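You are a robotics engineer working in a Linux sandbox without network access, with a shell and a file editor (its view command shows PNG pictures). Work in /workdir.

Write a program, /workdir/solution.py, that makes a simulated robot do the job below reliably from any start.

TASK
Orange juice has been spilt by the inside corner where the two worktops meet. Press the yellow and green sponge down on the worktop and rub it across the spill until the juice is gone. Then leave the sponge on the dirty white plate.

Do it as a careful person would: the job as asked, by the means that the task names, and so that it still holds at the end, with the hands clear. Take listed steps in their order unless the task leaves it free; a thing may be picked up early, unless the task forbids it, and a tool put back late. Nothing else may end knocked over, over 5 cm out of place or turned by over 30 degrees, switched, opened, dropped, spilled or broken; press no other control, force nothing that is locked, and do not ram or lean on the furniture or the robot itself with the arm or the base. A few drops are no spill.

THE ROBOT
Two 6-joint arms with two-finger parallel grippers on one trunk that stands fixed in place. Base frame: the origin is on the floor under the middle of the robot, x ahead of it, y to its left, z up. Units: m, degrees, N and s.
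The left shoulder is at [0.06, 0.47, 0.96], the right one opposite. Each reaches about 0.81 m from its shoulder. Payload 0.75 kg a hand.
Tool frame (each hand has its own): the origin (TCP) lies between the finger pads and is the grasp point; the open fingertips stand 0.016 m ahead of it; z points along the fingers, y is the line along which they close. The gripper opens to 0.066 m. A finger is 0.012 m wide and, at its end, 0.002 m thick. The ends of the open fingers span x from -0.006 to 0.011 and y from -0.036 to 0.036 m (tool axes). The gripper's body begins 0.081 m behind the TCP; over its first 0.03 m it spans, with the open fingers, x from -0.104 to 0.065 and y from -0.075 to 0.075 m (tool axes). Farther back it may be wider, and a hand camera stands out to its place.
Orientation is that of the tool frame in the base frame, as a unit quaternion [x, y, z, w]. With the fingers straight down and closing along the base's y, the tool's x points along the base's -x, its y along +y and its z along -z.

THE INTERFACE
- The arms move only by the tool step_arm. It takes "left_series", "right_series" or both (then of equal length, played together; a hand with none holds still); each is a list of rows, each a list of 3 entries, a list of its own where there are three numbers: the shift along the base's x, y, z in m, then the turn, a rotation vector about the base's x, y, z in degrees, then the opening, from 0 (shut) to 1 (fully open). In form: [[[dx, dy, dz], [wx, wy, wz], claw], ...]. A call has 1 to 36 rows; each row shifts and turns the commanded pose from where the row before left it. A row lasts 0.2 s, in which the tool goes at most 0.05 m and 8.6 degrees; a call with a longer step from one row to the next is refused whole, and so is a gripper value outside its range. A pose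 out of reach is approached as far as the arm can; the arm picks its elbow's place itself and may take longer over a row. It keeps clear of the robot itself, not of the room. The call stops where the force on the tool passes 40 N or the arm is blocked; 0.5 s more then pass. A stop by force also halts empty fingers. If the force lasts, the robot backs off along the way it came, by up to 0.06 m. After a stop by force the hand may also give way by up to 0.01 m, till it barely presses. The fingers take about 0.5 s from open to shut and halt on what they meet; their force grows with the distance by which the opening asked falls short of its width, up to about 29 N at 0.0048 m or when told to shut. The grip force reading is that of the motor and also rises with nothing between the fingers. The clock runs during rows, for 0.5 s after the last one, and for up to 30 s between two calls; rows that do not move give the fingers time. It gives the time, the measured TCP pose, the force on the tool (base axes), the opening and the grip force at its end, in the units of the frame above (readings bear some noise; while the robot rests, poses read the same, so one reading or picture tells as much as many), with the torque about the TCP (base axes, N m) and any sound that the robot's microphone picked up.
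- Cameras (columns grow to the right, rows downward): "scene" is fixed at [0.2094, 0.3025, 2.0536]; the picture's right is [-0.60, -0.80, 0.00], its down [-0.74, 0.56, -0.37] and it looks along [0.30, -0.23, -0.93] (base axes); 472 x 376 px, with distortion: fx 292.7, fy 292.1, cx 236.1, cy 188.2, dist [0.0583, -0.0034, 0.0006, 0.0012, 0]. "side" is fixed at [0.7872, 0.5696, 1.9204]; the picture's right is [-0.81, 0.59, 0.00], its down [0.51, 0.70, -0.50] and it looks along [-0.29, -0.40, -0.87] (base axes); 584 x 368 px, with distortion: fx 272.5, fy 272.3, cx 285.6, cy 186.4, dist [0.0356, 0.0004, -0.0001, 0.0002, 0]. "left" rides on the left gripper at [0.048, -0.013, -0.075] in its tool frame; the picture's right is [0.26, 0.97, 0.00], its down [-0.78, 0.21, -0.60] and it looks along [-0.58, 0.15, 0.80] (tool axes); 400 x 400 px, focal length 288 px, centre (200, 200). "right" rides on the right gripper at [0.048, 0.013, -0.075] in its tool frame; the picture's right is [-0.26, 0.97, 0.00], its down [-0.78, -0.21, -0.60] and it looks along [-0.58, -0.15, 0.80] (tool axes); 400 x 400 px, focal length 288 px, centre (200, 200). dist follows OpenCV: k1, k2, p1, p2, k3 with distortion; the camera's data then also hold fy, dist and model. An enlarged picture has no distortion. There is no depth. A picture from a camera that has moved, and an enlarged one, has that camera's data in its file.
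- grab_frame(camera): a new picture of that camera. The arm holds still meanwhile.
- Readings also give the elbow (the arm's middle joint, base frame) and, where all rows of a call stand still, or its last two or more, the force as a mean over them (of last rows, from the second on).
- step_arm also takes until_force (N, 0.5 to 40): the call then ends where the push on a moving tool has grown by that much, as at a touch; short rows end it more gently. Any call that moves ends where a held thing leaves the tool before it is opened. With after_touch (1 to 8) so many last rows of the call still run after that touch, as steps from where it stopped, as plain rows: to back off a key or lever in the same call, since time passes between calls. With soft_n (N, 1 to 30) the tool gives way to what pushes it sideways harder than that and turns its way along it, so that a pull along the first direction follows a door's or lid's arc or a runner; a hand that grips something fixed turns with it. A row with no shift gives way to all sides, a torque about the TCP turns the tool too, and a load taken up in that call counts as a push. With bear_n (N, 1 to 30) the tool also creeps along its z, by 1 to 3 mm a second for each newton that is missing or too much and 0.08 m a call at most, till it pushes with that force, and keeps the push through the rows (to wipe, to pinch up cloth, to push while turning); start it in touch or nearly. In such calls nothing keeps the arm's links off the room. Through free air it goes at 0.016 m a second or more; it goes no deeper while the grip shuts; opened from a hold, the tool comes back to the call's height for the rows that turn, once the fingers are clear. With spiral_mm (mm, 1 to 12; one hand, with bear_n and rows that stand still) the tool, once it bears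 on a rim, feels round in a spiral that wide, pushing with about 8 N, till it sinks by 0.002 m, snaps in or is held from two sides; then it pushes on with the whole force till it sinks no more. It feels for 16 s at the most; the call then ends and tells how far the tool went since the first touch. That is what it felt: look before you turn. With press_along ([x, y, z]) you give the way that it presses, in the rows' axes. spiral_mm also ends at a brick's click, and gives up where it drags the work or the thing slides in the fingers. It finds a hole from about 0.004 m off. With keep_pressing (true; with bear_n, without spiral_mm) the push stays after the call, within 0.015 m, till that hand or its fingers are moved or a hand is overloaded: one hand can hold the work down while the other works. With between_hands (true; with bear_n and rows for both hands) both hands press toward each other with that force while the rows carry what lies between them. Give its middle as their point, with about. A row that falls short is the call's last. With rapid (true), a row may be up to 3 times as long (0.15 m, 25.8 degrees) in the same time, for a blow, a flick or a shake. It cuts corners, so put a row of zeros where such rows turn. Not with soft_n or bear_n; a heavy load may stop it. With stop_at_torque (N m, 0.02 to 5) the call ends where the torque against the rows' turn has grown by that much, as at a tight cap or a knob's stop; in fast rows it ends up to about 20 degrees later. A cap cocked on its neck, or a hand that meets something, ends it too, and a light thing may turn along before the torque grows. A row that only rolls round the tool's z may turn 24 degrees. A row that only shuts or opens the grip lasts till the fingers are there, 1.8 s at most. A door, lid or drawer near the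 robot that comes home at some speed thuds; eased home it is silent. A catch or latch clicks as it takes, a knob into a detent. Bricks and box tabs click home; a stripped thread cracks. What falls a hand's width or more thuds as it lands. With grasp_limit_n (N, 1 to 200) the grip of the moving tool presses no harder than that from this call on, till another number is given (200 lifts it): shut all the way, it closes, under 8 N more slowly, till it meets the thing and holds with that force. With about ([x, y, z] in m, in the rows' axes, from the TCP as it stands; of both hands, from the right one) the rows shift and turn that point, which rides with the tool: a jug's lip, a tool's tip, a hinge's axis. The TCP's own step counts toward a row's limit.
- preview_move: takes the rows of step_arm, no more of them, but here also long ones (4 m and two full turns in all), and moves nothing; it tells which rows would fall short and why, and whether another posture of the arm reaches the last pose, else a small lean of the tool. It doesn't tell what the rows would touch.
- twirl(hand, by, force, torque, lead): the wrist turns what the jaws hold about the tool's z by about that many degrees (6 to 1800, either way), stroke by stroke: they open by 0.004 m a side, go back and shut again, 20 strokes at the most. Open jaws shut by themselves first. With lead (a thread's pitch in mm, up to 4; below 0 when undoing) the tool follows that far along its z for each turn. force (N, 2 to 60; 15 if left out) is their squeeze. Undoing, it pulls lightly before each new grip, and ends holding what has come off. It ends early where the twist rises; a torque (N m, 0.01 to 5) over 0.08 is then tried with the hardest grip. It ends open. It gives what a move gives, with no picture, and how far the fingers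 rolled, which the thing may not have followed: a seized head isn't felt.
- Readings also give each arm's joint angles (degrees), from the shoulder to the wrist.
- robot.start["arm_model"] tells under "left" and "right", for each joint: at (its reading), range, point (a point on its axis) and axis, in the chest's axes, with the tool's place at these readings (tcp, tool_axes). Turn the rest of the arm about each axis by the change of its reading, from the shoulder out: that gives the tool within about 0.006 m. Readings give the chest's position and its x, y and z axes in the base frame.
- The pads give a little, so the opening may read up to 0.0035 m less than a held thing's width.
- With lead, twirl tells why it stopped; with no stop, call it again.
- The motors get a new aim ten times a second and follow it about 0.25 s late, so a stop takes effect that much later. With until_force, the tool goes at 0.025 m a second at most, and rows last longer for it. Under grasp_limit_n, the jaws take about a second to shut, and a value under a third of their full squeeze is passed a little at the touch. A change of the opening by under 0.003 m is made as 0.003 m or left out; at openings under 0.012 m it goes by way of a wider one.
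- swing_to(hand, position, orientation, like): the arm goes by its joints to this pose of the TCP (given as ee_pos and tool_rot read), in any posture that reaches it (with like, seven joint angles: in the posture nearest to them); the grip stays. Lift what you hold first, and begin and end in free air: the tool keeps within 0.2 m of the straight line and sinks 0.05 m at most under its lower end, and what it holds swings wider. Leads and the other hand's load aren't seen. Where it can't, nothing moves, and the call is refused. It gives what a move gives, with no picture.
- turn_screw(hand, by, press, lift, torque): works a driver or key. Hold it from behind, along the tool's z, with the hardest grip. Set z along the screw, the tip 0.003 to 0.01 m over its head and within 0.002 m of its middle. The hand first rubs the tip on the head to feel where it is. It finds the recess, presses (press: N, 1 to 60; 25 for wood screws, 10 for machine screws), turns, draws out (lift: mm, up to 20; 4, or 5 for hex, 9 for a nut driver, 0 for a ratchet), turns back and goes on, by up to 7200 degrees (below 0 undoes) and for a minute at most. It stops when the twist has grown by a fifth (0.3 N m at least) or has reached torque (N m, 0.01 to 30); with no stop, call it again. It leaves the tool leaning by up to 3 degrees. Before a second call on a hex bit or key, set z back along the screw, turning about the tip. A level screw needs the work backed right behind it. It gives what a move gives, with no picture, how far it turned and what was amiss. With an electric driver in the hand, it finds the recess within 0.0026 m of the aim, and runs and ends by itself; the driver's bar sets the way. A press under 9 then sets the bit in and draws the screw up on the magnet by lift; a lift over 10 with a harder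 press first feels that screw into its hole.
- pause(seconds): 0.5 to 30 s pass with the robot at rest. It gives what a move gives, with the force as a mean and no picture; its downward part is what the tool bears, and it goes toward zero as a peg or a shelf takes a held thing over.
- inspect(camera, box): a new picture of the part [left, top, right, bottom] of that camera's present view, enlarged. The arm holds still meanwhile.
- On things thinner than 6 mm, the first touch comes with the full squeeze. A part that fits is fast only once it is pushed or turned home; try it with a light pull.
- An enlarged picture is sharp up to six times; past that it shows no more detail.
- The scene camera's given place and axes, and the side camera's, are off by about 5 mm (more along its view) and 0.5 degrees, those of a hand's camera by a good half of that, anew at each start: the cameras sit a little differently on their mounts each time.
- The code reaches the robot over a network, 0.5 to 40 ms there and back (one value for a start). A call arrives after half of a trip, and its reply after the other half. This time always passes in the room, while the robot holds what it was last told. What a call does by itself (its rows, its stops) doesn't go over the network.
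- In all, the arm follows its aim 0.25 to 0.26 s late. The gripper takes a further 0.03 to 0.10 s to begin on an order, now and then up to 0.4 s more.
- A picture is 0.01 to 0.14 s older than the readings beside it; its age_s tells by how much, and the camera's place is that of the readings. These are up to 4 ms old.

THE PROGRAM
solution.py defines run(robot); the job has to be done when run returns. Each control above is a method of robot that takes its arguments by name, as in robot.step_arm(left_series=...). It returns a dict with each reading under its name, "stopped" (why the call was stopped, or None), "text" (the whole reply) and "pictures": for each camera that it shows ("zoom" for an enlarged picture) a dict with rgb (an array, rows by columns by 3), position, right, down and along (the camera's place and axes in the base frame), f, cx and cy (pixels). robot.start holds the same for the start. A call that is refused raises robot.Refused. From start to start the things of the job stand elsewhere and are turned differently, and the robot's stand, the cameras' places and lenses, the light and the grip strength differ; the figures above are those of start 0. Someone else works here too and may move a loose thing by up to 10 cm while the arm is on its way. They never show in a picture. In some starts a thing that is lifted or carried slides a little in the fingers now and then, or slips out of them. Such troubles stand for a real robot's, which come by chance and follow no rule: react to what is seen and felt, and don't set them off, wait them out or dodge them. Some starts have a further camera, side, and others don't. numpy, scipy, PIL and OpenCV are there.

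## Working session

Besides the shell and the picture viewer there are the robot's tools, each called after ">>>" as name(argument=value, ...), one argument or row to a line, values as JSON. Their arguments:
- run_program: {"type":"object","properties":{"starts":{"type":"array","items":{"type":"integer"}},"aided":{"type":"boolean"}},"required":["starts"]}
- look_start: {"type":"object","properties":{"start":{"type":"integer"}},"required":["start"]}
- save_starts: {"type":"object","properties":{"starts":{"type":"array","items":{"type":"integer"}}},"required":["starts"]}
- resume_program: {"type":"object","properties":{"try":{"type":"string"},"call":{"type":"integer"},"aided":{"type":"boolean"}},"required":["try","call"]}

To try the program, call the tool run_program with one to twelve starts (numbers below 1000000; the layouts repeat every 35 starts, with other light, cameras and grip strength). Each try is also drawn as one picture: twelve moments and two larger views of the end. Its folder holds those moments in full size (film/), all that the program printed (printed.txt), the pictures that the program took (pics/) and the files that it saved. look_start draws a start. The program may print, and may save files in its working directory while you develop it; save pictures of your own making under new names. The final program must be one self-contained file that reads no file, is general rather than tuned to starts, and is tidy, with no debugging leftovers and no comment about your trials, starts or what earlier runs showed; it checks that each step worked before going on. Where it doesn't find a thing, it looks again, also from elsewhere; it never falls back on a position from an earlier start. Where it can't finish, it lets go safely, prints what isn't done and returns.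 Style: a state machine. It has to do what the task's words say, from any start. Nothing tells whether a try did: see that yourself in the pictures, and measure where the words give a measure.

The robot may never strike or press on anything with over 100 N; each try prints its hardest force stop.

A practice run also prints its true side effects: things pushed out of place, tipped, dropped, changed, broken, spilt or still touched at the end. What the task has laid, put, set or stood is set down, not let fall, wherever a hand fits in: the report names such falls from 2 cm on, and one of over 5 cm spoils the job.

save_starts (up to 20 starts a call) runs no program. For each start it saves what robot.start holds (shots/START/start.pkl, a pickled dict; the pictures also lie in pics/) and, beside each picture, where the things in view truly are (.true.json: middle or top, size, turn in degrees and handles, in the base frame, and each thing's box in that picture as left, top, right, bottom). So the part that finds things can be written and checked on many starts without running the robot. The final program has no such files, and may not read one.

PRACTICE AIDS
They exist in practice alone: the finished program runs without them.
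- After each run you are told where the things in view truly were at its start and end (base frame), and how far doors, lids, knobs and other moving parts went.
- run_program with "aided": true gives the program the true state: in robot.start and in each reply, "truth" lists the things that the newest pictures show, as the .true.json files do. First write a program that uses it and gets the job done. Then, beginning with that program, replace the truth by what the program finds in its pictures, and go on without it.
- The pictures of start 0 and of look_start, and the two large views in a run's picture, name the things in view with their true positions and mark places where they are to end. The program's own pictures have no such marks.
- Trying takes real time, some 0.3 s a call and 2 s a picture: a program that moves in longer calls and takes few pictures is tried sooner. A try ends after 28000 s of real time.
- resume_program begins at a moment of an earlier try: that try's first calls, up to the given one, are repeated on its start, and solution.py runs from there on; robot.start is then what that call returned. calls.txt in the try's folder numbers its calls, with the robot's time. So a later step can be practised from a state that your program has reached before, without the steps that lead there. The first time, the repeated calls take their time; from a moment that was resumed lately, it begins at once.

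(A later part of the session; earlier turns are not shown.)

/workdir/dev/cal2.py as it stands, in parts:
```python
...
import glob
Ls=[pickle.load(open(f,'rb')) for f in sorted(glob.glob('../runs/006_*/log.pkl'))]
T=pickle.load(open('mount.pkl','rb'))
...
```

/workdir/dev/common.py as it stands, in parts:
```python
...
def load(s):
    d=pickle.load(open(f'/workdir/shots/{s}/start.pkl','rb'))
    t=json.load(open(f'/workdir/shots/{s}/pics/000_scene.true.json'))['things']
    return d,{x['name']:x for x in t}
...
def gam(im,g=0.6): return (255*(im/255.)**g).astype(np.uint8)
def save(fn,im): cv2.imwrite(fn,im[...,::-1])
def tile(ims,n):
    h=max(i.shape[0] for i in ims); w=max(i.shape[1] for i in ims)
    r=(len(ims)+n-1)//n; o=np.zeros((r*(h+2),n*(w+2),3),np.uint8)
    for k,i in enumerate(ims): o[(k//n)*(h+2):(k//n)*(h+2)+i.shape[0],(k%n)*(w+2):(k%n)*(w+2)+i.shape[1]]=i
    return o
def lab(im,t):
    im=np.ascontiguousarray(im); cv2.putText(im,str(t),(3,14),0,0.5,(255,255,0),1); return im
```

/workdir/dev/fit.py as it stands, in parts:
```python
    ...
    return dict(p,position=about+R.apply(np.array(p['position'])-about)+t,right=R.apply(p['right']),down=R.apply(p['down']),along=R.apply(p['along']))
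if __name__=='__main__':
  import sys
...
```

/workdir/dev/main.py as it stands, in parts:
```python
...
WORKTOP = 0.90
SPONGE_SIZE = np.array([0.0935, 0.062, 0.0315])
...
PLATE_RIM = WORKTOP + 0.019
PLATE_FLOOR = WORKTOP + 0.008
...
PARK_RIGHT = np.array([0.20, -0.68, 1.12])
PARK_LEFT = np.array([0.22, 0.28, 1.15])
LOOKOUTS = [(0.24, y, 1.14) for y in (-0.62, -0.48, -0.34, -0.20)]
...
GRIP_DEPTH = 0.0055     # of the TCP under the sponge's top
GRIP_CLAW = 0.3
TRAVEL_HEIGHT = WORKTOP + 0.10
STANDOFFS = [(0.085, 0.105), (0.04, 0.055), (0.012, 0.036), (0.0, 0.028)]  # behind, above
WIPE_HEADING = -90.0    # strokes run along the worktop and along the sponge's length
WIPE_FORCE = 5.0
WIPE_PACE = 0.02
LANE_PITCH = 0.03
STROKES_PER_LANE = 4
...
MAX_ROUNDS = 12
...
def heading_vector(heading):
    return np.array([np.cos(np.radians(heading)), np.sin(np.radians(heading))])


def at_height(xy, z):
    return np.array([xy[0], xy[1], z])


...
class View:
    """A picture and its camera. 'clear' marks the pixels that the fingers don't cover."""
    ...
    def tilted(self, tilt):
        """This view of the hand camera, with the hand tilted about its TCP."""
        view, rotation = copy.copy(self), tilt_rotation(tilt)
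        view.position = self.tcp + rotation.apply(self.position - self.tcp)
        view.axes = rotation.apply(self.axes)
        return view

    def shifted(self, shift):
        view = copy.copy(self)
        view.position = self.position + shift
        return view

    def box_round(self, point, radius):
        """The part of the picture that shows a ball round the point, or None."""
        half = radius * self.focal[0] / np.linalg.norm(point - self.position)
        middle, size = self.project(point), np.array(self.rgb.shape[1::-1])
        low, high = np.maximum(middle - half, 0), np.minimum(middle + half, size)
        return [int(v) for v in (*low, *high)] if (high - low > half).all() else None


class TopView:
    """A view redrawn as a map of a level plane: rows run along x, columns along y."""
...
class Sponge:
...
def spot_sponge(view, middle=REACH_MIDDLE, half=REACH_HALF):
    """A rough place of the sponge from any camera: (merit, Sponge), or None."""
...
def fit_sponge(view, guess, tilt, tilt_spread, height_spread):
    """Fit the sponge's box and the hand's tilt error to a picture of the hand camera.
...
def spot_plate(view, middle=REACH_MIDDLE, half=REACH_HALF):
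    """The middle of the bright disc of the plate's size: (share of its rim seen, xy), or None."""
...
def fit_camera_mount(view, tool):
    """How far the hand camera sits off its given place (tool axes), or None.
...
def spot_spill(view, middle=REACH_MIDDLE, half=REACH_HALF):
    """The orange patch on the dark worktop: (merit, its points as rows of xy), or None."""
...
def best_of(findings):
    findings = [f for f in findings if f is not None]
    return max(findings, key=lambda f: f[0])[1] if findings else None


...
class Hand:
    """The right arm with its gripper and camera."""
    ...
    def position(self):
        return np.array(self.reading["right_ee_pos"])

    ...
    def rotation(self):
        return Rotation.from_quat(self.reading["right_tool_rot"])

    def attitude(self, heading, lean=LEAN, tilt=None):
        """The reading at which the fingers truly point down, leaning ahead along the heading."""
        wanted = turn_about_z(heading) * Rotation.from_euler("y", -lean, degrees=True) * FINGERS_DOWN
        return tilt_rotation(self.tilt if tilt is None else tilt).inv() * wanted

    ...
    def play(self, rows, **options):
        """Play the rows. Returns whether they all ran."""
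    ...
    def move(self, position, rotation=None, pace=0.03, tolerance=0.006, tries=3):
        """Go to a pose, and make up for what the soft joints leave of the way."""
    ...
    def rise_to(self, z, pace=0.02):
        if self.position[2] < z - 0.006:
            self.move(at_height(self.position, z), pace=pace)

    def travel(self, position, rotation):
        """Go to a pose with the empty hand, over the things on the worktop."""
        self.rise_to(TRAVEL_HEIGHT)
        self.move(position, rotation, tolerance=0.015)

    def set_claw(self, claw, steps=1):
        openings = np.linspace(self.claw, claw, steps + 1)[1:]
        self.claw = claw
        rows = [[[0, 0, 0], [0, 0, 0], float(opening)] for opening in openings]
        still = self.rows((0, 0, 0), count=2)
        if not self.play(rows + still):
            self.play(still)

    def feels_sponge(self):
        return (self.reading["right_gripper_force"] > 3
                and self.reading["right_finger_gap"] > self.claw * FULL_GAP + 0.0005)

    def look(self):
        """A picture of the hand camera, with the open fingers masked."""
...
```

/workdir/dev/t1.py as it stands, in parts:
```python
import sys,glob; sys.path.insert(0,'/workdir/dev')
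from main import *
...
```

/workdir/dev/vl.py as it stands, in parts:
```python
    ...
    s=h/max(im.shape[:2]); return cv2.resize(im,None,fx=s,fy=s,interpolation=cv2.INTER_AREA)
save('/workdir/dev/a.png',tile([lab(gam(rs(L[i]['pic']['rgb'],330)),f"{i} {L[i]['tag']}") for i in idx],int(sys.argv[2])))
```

```bash
cd /workdir; cat > dev/job.py <<'E'


# ---------------------------------------------------------------- the job

class GiveUp(Exception):
    """The job can't be finished."""


class Job:
    """The state machine. Each state is a method that returns the next state, or None at the end."""

    MAX_VISITS = {"survey": 8, "align": 12, "wipe": MAX_ROUNDS + 4, "place": 6, "recover": 6}

    def __init__(self, robot):
        self.robot = robot
        self.hand = Hand(robot)
        self.cameras = [name for name in ("scene", "side") if name in robot.start["pictures"]]
        self.sponge = self.plate = self.spill = None
        self.spill_view = None      # the hand camera's picture of the untouched spill
        self.spill_in = {}          # the spill as each fixed camera places it
        self.bias = {}              # what to add to each fixed camera's places
        self.dirty = None           # the points that are still to be wiped
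        self.level_known = False
        self.hold_height = None     # of the TCP over the underside of the held sponge
        self.clean = self.placed = False

    def run(self):
        state, visits = self.begin, {}
        try:
            while state is not None:
                name = state.__name__
                visits[name] = visits.get(name, 0) + 1
                if visits[name] > self.MAX_VISITS.get(name, 30):
                    raise GiveUp(f"too many tries at the step '{name}'")
                try:
                    state = state()
                except Dropped:
                    print("The sponge slipped out of the fingers.")
                    self.hand.carrying = False
                    state = self.recover
                except (Blocked, self.robot.Refused) as trouble:
                    print(f"The arm was held up: {trouble}")
                    state = self.recover
        except GiveUp as reason:
            self.give_up(reason)

    # ---- looking

    def fixed_view(self, camera):
        return View(self.robot.grab_frame(camera=camera)["pictures"][camera])

    def close_up(self, camera, xy, radius):
        """An enlarged picture of a place on the worktop, or None where it is out of view."""
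        box = View(self.robot.start["pictures"][camera]).box_round(at_height(xy, WORKTOP), radius)
        if box is None:
            return None
        return View(self.robot.inspect(camera=camera, box=box)["pictures"]["zoom"])

    def corrected_views(self):
        return [self.fixed_view(c).shifted(at_height(self.bias.get(c, (0, 0)), 0))
                for c in self.cameras]

    def look_down_at(self, xy, height):
        self.hand.travel(at_height(xy - [0.05, 0], WORKTOP + height), self.hand.attitude(0, 0))
        return self.hand.look()

    # ---- states

    def begin(self):
        """Take the left arm out of the way."""
        shift = PARK_LEFT - self.robot.start["left_ee_pos"]
        self.robot.step_arm(left_series=self.hand.rows(shift))
        return self.survey

    def survey(self):
        """Find the things with the arm out of view; look round with the hand for any that is missing."""
        hand = self.hand
        hand.travel(PARK_RIGHT, hand.attitude(-30, 0))
        views, lookouts = self.corrected_views(), list(LOOKOUTS)
        while True:
            self.sponge = best_of(map(spot_sponge, views))
            self.plate = best_of(map(spot_plate, views))
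            spill = self.spill if self.spill_view else best_of(map(spot_spill, views))
            missing = [name for name, thing in
                       (("sponge", self.sponge), ("plate", self.plate), ("spill", spill))
                       if thing is None]
            if not missing:
                break
            if not lookouts:
                raise GiveUp("not found: " + ", ".join(missing))
            hand.travel(np.array(lookouts.pop(0)), hand.attitude(0, 0))
            views.append(hand.look().tilted(hand.tilt))
        if self.spill_view:
            return self.align
        self.spill = spill
        for camera in self.cameras:
            view = self.close_up(camera, spill.mean(axis=0), 0.13)
            found = view and spot_spill(view, spill.mean(axis=0), 0.12)
            if found:
                self.spill_in[camera] = found[1]
        return self.calibrate

    def calibrate(self):
        """See the fingertips against the plate, to learn where the hand camera really sits."""
        for aside, height in ((0.012, 0.10), (0.0, 0.085), (0.025, 0.085)):
            view = self.look_down_at(self.plate - [0.01, aside], height)
            mount = fit_camera_mount(view, self.hand.rotation)
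            if mount is not None:
                self.hand.mount = self.hand.mount + mount
                break
            found = spot_plate(view, self.plate, 0.25)
            self.plate = found[1] if found else self.plate
        return self.view_spill

    def view_spill(self):
        """Confirm the spill from close by."""
        middle = self.spill.mean(axis=0)
        view = self.look_down_at(middle, 0.15)
        if spot_spill(view, middle, 0.14) is None:
            return self.survey
        self.spill_view = view
        return self.align

    def align(self):
        """Bring the open fingers over the sponge in stages, with a new look at each."""
        hand, sponge, tilt = self.hand, self.sponge, self.hand.tilt
        hand.rise_to(TRAVEL_HEIGHT)
        stage = 0
        for _ in range(len(STANDOFFS) + 6):
            behind, above = STANDOFFS[stage]
            last = stage == len(STANDOFFS) - 1
            place = at_height(sponge.middle[:2] - behind * heading_vector(sponge.heading),
                              sponge.top + above)
            hand.move(place, hand.attitude(sponge.heading, tilt=tilt), pace=0.02,
                      tolerance=0.001 if last else 0.008, tries=2)
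            seen = self.measure_sponge(hand.look(), sponge, tilt, stage == 0)
            if seen is None:
                return self.survey
            jump = np.linalg.norm(seen[0].middle - sponge.middle)
            turned = abs(seen[0].heading - sponge.heading)
            sponge, tilt = seen
            aside = (sponge.middle - hand.position)[:2] @ heading_vector(sponge.heading + 90)
            if jump > (0.03 if stage == 0 else 0.015) or turned > 15:
                hand.rise_to(TRAVEL_HEIGHT)
                stage = 0
            elif not last:
                stage += 1
            elif abs(aside) < 0.0012:
                self.sponge = sponge
                if not self.level_known:
                    self.learn_level(tilt)
                return self.grasp
        return self.survey

    def measure_sponge(self, view, guess, tilt, afresh):
        """The sponge's pose and the hand's tilt error from one picture, or None."""
        guesses = [guess]
        if afresh:
            found = spot_sponge(view.tilted(tilt), guess.middle, 0.16)
            if found is None:
                return None
            upright = SPONGE_SIZE[[0, 2, 1]]
            guesses = [Sponge(at_height(found[1].middle, WORKTOP + size[2] / 2),
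                              found[1].heading, size) for size in (SPONGE_SIZE, upright)]
        fits = [fit_sponge(view, g, tilt, 4.0 if afresh else 1.5, 0.005 if afresh else 0.004)
                for g in guesses]
        fits = [fit for fit in fits if fit is not None and fit[0] < 0.0015]
        return min(fits, key=lambda fit: fit[0])[1:] if fits else None

    def learn_level(self, tilt):
        """With the hand's tilt error known, map the spill and tie the fixed cameras to it."""
        self.hand.tilt, self.level_known = tilt, True
        found = spot_spill(self.spill_view.tilted(tilt), self.spill.mean(axis=0), 0.14)
        if found:
            self.spill = found[1]
        self.dirty = self.spill
        for camera, points in self.spill_in.items():
            if 0.8 < len(points) / len(self.spill) < 1.25:
                self.bias[camera] = self.spill.mean(axis=0) - points.mean(axis=0)

    def grasp(self):
        """Go down round the sponge, pinch it deep and lift it a little."""
        hand, sponge = self.hand, self.sponge
        place = at_height(hand.position, sponge.top - GRIP_DEPTH)
        hand.play(hand.rows(place - hand.position, pace=0.008))
        for _ in range(3):
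            if hand.position[2] - place[2] < 0.001:
                break
            hand.play(hand.rows([0, 0, place[2] - hand.position[2]]))
        hand.look()
        hand.set_claw(GRIP_CLAW)
        if not hand.feels_sponge():
            return self.recover
        self.hold_height = hand.position[2] - (sponge.top - sponge.size[2])
        hand.carrying = True
        hand.rise_to(WORKTOP + self.hold_height + 0.03)
        hand.look()
        return self.place if self.clean else self.wipe

    def carry(self, xy, heading, clearance):
        self.hand.rise_to(WORKTOP + self.hold_height + clearance)
        self.hand.move(at_height(xy, WORKTOP + self.hold_height + clearance),
                       self.hand.attitude(heading), pace=0.025)

    def strokes(self):
        """The corners of a zigzag that rubs every dirty point with the sponge's underside."""
        low, high = self.dirty.min(axis=0), self.dirty.max(axis=0)
        middle = (low + high) / 2
        spread = max(0.0, (high[0] - low[0]) / 2 - (self.sponge.size[1] / 2 - 0.014))
        lanes = middle[0] + np.linspace(spread, -spread, 1 + int(np.ceil(2 * spread / LANE_PITCH)))
        ends = [high[1] + 0.03, low[1] - 0.03]
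        return [np.array([x, ends[i % 2]]) for x in lanes for i in range(STROKES_PER_LANE + 1)]

    def wipe(self):
        """Press the sponge on the worktop and rub it to and fro across the juice."""
        hand, corners = self.hand, self.strokes()
        self.carry(corners[0], WIPE_HEADING, 0.025)
        hand.move(at_height(corners[0], WORKTOP + self.hold_height + 0.002), pace=0.008,
                  tolerance=0.005, tries=2)
        rows = hand.rows((0, 0, 0), count=3)
        for start, end in zip(corners, corners[1:]):
            rows += hand.rows(at_height(end - start, 0), pace=WIPE_PACE)
        hand.play(rows, bear_n=WIPE_FORCE, press_along=[0, 0, -1])
        return self.check

    def check(self):
        """Take the sponge aside and look for traces of juice."""
        middle = self.spill.mean(axis=0)
        self.carry(np.array([middle[0], self.spill[:, 1].min() - 0.10]), WIPE_HEADING, 0.02)
        for camera, points in self.spill_in.items():
            self.close_up(camera, points.mean(axis=0), 0.13)
        self.hand.look()
        self.rounds = getattr(self, "rounds", 0) + 1
        self.clean = self.rounds >= 4
        return self.place if self.clean else self.wipe

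    def place(self):
        """Set the sponge down in the middle of the plate and draw the hand out."""
        hand = self.hand
        clearance = PLATE_RIM - WORKTOP + 0.022
        for _ in range(4):
            plate = best_of(map(spot_plate, self.corrected_views()))
            self.plate = self.plate if plate is None else plate
            if np.linalg.norm(self.plate - hand.position[:2]) < 0.015:
                break
            self.carry(self.plate, 0, clearance)
        hand.move(at_height(self.plate, PLATE_FLOOR + self.hold_height), pace=0.008,
                  tolerance=0.003)
        self.let_go()
        return self.verify

    def let_go(self):
        self.hand.carrying = False
        self.hand.set_claw(1.0, steps=5)
        self.hand.rise_to(TRAVEL_HEIGHT, pace=0.01)

    def verify(self):
        self.look_down_at(self.plate, 0.15)
        self.look_down_at(self.spill.mean(axis=0), 0.15)
        self.hand.travel(PARK_RIGHT, self.hand.attitude(-30, 0))
        return None

    def recover(self):
        self.let_go()
        return self.survey

    def give_up(self, reason):
        print("Giving up:", reason)


def run(robot):
    Job(robot).run()
E
cat > dev/hooks.py <<'E'


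# ======== development logging (not part of the final program)
import pickle, functools
np.set_printoptions(precision=4, suppress=True, linewidth=200)
LOG = []
class Spy:
    def __init__(s, r): s.r = r; s.start = r.start; s.Refused = r.Refused; s.job = None; s.tag = 'start'
    def note(s, kind, k, r):
        h = s.job.hand
        if kind == 'step_arm':
            rows = k.get('right_series')
            if rows:
                d = np.sum([x[0] for x in rows], axis=0)
                print(f"  . t{r['time']:.1f} n{len(rows)} d{d.round(4)} c{rows[-1][2]:.2f} p{r['right_ee_pos']} F{r['right_force']} gap {r['right_finger_gap']} gf {r['right_gripper_force']}", 'BEAR' if 'bear_n' in k else '', (r['stopped'] or '')[:90], [l for l in r['text'].split('\n') if 'sound' in l or 'heard' in l] or '')
        else:
            cam = k['camera']; p = r['pictures']['zoom' if kind == 'inspect' else cam]
            LOG.append(dict(tag=s.tag + ' ' + cam, cam=cam, zoom=kind == 'inspect', pic=p, truth=r.get('truth'), pos=h.position, rot=h.rotation.as_quat(), mount=h.mount.copy(), tilt=h.tilt.copy(), reading={a: b for a, b in h.reading.items() if a not in ('pictures', 'truth', 'arm_model')}, spill=s.job.spill, spill_in=dict(s.job.spill_in)))
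            t = [x for x in r.get('truth') or [] if 'sponge' in x['name']]
            if t: print(f"  . pic {len(LOG)-1} true sponge", t[0]['centre'], t[0]['top_z'])
        return r
    def step_arm(s, **k): return s.note('step_arm', k, s.r.step_arm(**k))
    def grab_frame(s, **k): return s.note('grab', k, s.r.grab_frame(**k))
    def inspect(s, **k): return s.note('inspect', k, s.r.inspect(**k))
def _wrap(name):
    f = getattr(Job, name)
    @functools.wraps(f)
    def g(self):
        self.robot.tag = name; print(f"== {name} t{self.hand.reading['time']} pic {len(LOG)}"); return f(self)
    setattr(Job, name, g)
for _n in ('survey', 'calibrate', 'view_spill', 'align', 'grasp', 'wipe', 'check', 'place', 'verify', 'recover', 'finish', 'regrip'):
    if hasattr(Job, _n): _wrap(_n)
def _show(name, fmt):
    f = globals().get(name)
    if f is None: return
    def g(*a, **k):
        r = f(*a, **k); print('  ' + name, None if r is None else fmt(r)); return r
    globals()[name] = g
_show('fit_sponge', lambda r: f"misfit {r[0]*1000:.2f} at {r[1].middle} h {r[1].heading:.1f} z{r[1].size[2]} tilt {r[2].round(1)}")
_show('fit_camera_mount', lambda r: r)
_show('spot_plate', lambda r: f"{r[0]:.2f} {r[1]}")
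_show('spot_spill', lambda r: f"{r[0]:.2f} {r[1].mean(0)} n{len(r[1])}")
def run(robot):
    import io, contextlib, sys, traceback
    spy = Spy(robot); job = Job(spy); spy.job = job
    with open('log.txt', 'w') as fh, contextlib.redirect_stdout(fh):
        try: job.run()
        except Exception: traceback.print_exc(file=fh); raise
        finally: pickle.dump(LOG, open('log.pkl', 'wb'))
E
cat > dev/mk.sh <<'E'
cd /workdir; cat dev/main.py dev/job.py "$@" > solution.py; python3 -c "import ast;ast.parse(open('solution.py').read())"
E
sh dev/mk.sh dev/hooks.py
```

```text
(no output)
```

>>> run_program(
  starts=[2],
  aided=true,
)

```text
start 2: the program ran to its end; ended at 180 s after 106 calls; force stops 0; side effects: none; picture: runs/007_start2/film.png
truly, at the start (base frame, m): scouring sponge middle [0.47, -0.41, 0.916]; side plate middle [0.43, -0.246, 0.91], turned 91.0 degrees; dish rack middle [0.654, 0.131, 0.943], turned -90.0 degrees; toaster middle [0.682, -0.395, 0.993], turned -90.0 degrees
truly, at the end (base frame, m): scouring sponge middle [0.495, -0.213, 0.922]; side plate middle [0.504, -0.224, 0.91], turned 89.0 degrees; tea towel middle [0.02, -0.908, 0.902], its own corners [[-0.147, -0.794, 0.901], [-0.145, -0.799, 0.902], [-0.139, -0.798, 0.904], [-0.134, -0.798, 0.906]], 26% lying open; waste knob middle [0.449, 0.451, 0.91], turned to 70.0 degrees (shut 0.0, open 70.0)
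truly, parts that move: waste knob turns from 0 (shut) to 70 (open) degrees: 70 at the start, 70 to 70 on the way, 70 at the end; browning dial turns from 0 (shut) to 240 (open) degrees: 60 at the start, 60 to 60 on the way, 60 at the end; toaster lever slides from 0 (shut) to 56 (open) mm: -0 at the start, -0 to -0 on the way, -0 at the end; right pan cupboard door turns from 0 (shut) to 88 (open) degrees: 0 at the start, 0 to 0 on the way, 0 at the end
```

```bash
cd /workdir/runs; d=$(ls -d 0*|tail -1); cut -c1-170 $d/log.txt | grep -v 'true sponge' | sed 's/ F\[[^]]*\]//' | awk '/== check/{c++} c<1||c>3'
```

```text
== survey t0.0 pic 0
  . t5.8 n15 d[-0.1313 -0.4243  0.0033] c1.00 p[0.1997, -0.6766, 1.1215] gap 0.0659 gf 0.1   
  spot_plate 0.91 [ 0.435  -0.2525]
  spot_plate 0.92 [ 0.4325 -0.26  ]
  spot_spill 0.17 [ 0.4628 -0.5758] n1141
  spot_spill 0.27 [ 0.4629 -0.5908] n1472
  spot_spill 0.20 [ 0.4638 -0.5772] n1210
  spot_spill 0.32 [ 0.4622 -0.59  ] n1401
== calibrate t5.8 pic 4
  . t9.8 n16 d[ 0.1728  0.4046 -0.1215] c1.00 p[0.3669, -0.2783, 1.0006] gap 0.0659 gf 0.0   
  fit_camera_mount None
  spot_plate 0.48 [ 0.4325 -0.255 ]
  . t10.5 n1 d[ 0.0056  0.0233 -0.0156] c1.00 p[0.3742, -0.2567, 0.985] gap 0.0659 gf 0.1   
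  fit_camera_mount [-0.0018 -0.0005  0.0012]
== view_spill t10.5 pic 6
  . t11.2 n1 d[0.    0.    0.015] c1.00 p[0.3747, -0.2543, 0.9941] gap 0.0659 gf 0.0   
  . t12.0 n1 d[-0.0005 -0.0024  0.0059] c1.00 p[0.3738, -0.2551, 0.9973] gap 0.0659 gf 0.0   
  . t14.9 n12 d[ 0.0391 -0.3357  0.0527] c1.00 p[0.4111, -0.5883, 1.0574] gap 0.0659 gf 0.0   
  spot_spill 0.28 [ 0.4529 -0.5732] n1287
== align t14.9 pic 7
  . t17.2 n9 d[-0.0211  0.1683 -0.0209] c1.00 p[0.3972, -0.4234, 1.0307] gap 0.0659 gf 0.1   
  . t17.9 n1 d[-0.0072  0.0034  0.0058] c1.00 p[0.3906, -0.4201, 1.0374] gap 0.0659 gf 0.1   
  fit_sponge misfit 0.49 at [ 0.4746 -0.4103  0.916 ] h -0.7 z0.0315 tilt [ 1.6 -2.6]
  fit_sponge misfit 3.98 at [ 0.4079 -0.411   0.9781] h -0.4 z0.062 tilt [-0.7 23.5]
  . t19.4 n4 d[ 0.044   0.0102 -0.0506] c1.00 p[0.4283, -0.4101, 0.9918] gap 0.0659 gf 0.0   
  . t20.1 n1 d[ 0.0063  0.0002 -0.005 ] c1.00 p[0.4344, -0.4085, 0.9867] gap 0.0659 gf 0.1   
  fit_sponge misfit 0.49 at [ 0.4737 -0.4099  0.9145] h -0.5 z0.0315 tilt [ 1.9 -2.2]
  . t21.0 n2 d[ 0.0273 -0.0013 -0.0204] c1.00 p[0.4598, -0.4091, 0.9661] gap 0.0659 gf 0.0   
  fit_sponge misfit 0.52 at [ 0.4723 -0.4104  0.9136] h -0.6 z0.0315 tilt [ 1.8 -1.7]
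  . t21.8 n1 d[ 0.0125 -0.0013 -0.0087] c1.00 p[0.4733, -0.4094, 0.9573] gap 0.0659 gf 0.0   
  . t22.5 n1 d[-0.001  -0.001   0.0001] c1.00 p[0.4743, -0.4096, 0.9563] gap 0.0659 gf 0.1   
  fit_sponge misfit 0.53 at [ 0.4722 -0.4107  0.9133] h -0.5 z0.0315 tilt [ 2.  -1.5]
  spot_spill 0.28 [ 0.4577 -0.5673] n1319
== grasp t22.5 pic 11
  . t24.0 n5 d[ 0.      0.     -0.0327] c1.00 p[0.4769, -0.411, 0.9295] gap 0.0659 gf 0.2   
  . t24.7 n1 d[ 0.      0.     -0.0059] c1.00 p[0.4768, -0.4109, 0.9235] gap 0.0659 gf 0.1   
  . t26.7 n3 d[0. 0. 0.] c0.30 p[0.4773, -0.4114, 0.923] gap 0.0231 gf 15.4   
  . t27.6 n2 d[0.     0.     0.0324] c0.30 p[0.4736, -0.4134, 0.9354] gap 0.0231 gf 15.2   
  . t28.6 n2 d[0.0037 0.002  0.02  ] c0.30 p[0.4781, -0.4102, 0.9557] gap 0.0231 gf 15.6   
== wipe t28.6 pic 13
  . t31.7 n13 d[ 0.0018 -0.0786 -0.0053] c0.30 p[0.4798, -0.4864, 0.9651] gap 0.0231 gf 14.9   
  . t32.4 n1 d[ 0.0001 -0.0024 -0.0147] c0.30 p[0.4839, -0.4891, 0.9562] gap 0.0231 gf 15.0   
  . t33.1 n1 d[-0.004   0.0003 -0.0058] c0.30 p[0.4788, -0.4883, 0.9479] gap 0.0231 gf 14.3   
  . t34.2 n3 d[ 0.0011 -0.0005 -0.0205] c0.30 p[0.48, -0.4893, 0.9294] gap 0.0231 gf 15.0   
  . t41.9 n36 d[-0.012 -0.     0.   ] c0.30 p[0.4732, -0.4993, 0.9205] gap 0.0235 gf 16.6 BEAR  
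  . t49.6 n36 d[-0.036  -0.0198  0.    ] c0.30 p[0.4377, -0.5019, 0.92] gap 0.0233 gf 16.3 BEAR  
  . t56.3 n31 d[0.     0.0197 0.    ] c0.30 p[0.4345, -0.5035, 0.9205] gap 0.0233 gf 15.7 BEAR  
== check t152.8 pic 22
  . t153.7 n2 d[0.    0.    0.025] c0.30 p[0.4278, -0.4908, 0.9271] gap 0.0231 gf 15.2   
  . t154.6 n2 d[ 0.0068 -0.0099  0.0183] c0.30 p[0.4349, -0.4973, 0.9448] gap 0.0231 gf 14.7   
  . t156.9 n9 d[ 0.0228 -0.2195  0.0006] c0.30 p[0.4577, -0.7155, 0.9569] gap 0.0231 gf 15.7   
  . t157.6 n1 d[-0.     -0.0013 -0.0115] c0.30 p[0.4582, -0.719, 0.9461] gap 0.0231 gf 14.9   
== place t157.6 pic 25
  spot_plate 0.92 [ 0.505  -0.2175]
  spot_plate 0.92 [ 0.5025 -0.215 ]
  . t158.7 n2 d[0.     0.     0.0203] c0.30 p[0.4579, -0.7189, 0.9568] gap 0.0231 gf 15.3   
  . t159.4 n1 d[ 0.0003 -0.0001  0.0096] c0.30 p[0.4593, -0.7177, 0.9579] gap 0.0231 gf 14.7   
  . t160.1 n1 d[-0.0011 -0.0013  0.0085] c0.30 p[0.4604, -0.7182, 0.9669] gap 0.0231 gf 14.8   
  . t164.8 n21 d[ 0.0421  0.5032 -0.0005] c0.30 p[0.5007, -0.2229, 0.9825] gap 0.0231 gf 14.2   
  . t165.5 n1 d[ 0.0018  0.0079 -0.0161] c0.30 p[0.5021, -0.214, 0.9675] gap 0.0231 gf 14.6   
  spot_plate 0.66 [ 0.505 -0.215]
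  spot_plate 0.80 [ 0.5025 -0.215 ]
  . t167.1 n5 d[ 0.0004 -0.001  -0.0341] c0.30 p[0.505, -0.2116, 0.9386] gap 0.0231 gf 14.7   
  . t167.8 n1 d[-0.0025 -0.0034 -0.0052] c0.30 p[0.5031, -0.2142, 0.9316] gap 0.0231 gf 14.8   
  . t170.3 n7 d[0. 0. 0.] c1.00 p[0.5026, -0.2149, 0.9302] gap 0.0657 gf 0.0   
  . t172.2 n7 d[0.     0.     0.0698] c1.00 p[0.5022, -0.2144, 0.9768] gap 0.0657 gf 0.0   
  . t173.3 n3 d[ 0.0004 -0.0005  0.0232] c1.00 p[0.5031, -0.214, 1.0006] gap 0.0657 gf 0.0   
== verify t173.3 pic 29
  . t174.5 n3 d[-0.0506 -0.001   0.0494] c1.00 p[0.4547, -0.2152, 1.061] gap 0.0657 gf 0.1   
  . t177.4 n12 d[-0.047  -0.3521 -0.011 ] c1.00 p[0.4049, -0.5646, 1.0566] gap 0.0657 gf 0.0   
  . t179.7 n9 d[-0.2049 -0.1154  0.0634] c1.00 p[0.2044, -0.683, 1.1186] gap 0.0657 gf 0.1   
```

```bash
cd /workdir/dev; cat > tr.py <<'E'
import sys; sys.path.insert(0,'/workdir/dev')
from main import *
import common as C, pickle
def maps(e):
    v=View(e['pic']); pts=e['spill_in'].get(e['cam'],e['spill'])
    if e['cam']=='right':
        v=v.shifted(Rotation.from_quat(e['rot']).apply(e['mount'])); v.tcp=e['pos']; v=v.tilted(e['tilt'])
    t=TopView(v,pts.mean(0),0.1,WORKTOP,0.001)
    f=cv2.GaussianBlur(t.rgb,(0,0),2); d=(f[...,0]-f[...,2])/(f[...,0]+f[...,2]+4)
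    return C.lab(C.gam(np.clip(t.rgb,0,255))[::-1,::-1],e['tag']),np.repeat(np.clip((d-np.median(d))*1000+100,0,255).astype(np.uint8)[::-1,::-1,None],3,2)
if __name__=='__main__':
    L=pickle.load(open(sys.argv[1]+'/log.pkl','rb'))
    es=[e for e in L if (e['tag'].startswith('check') and e['zoom'])]+[e for e in L if e['tag'].startswith('verify')][1:2]
    m=[maps(e) for e in es]; C.save('/workdir/dev/a.png',C.tile([a for a,b in m]+[b for a,b in m],len(m)))
E
python3 tr.py ../runs/007_start2
```

```text
(no output)
```

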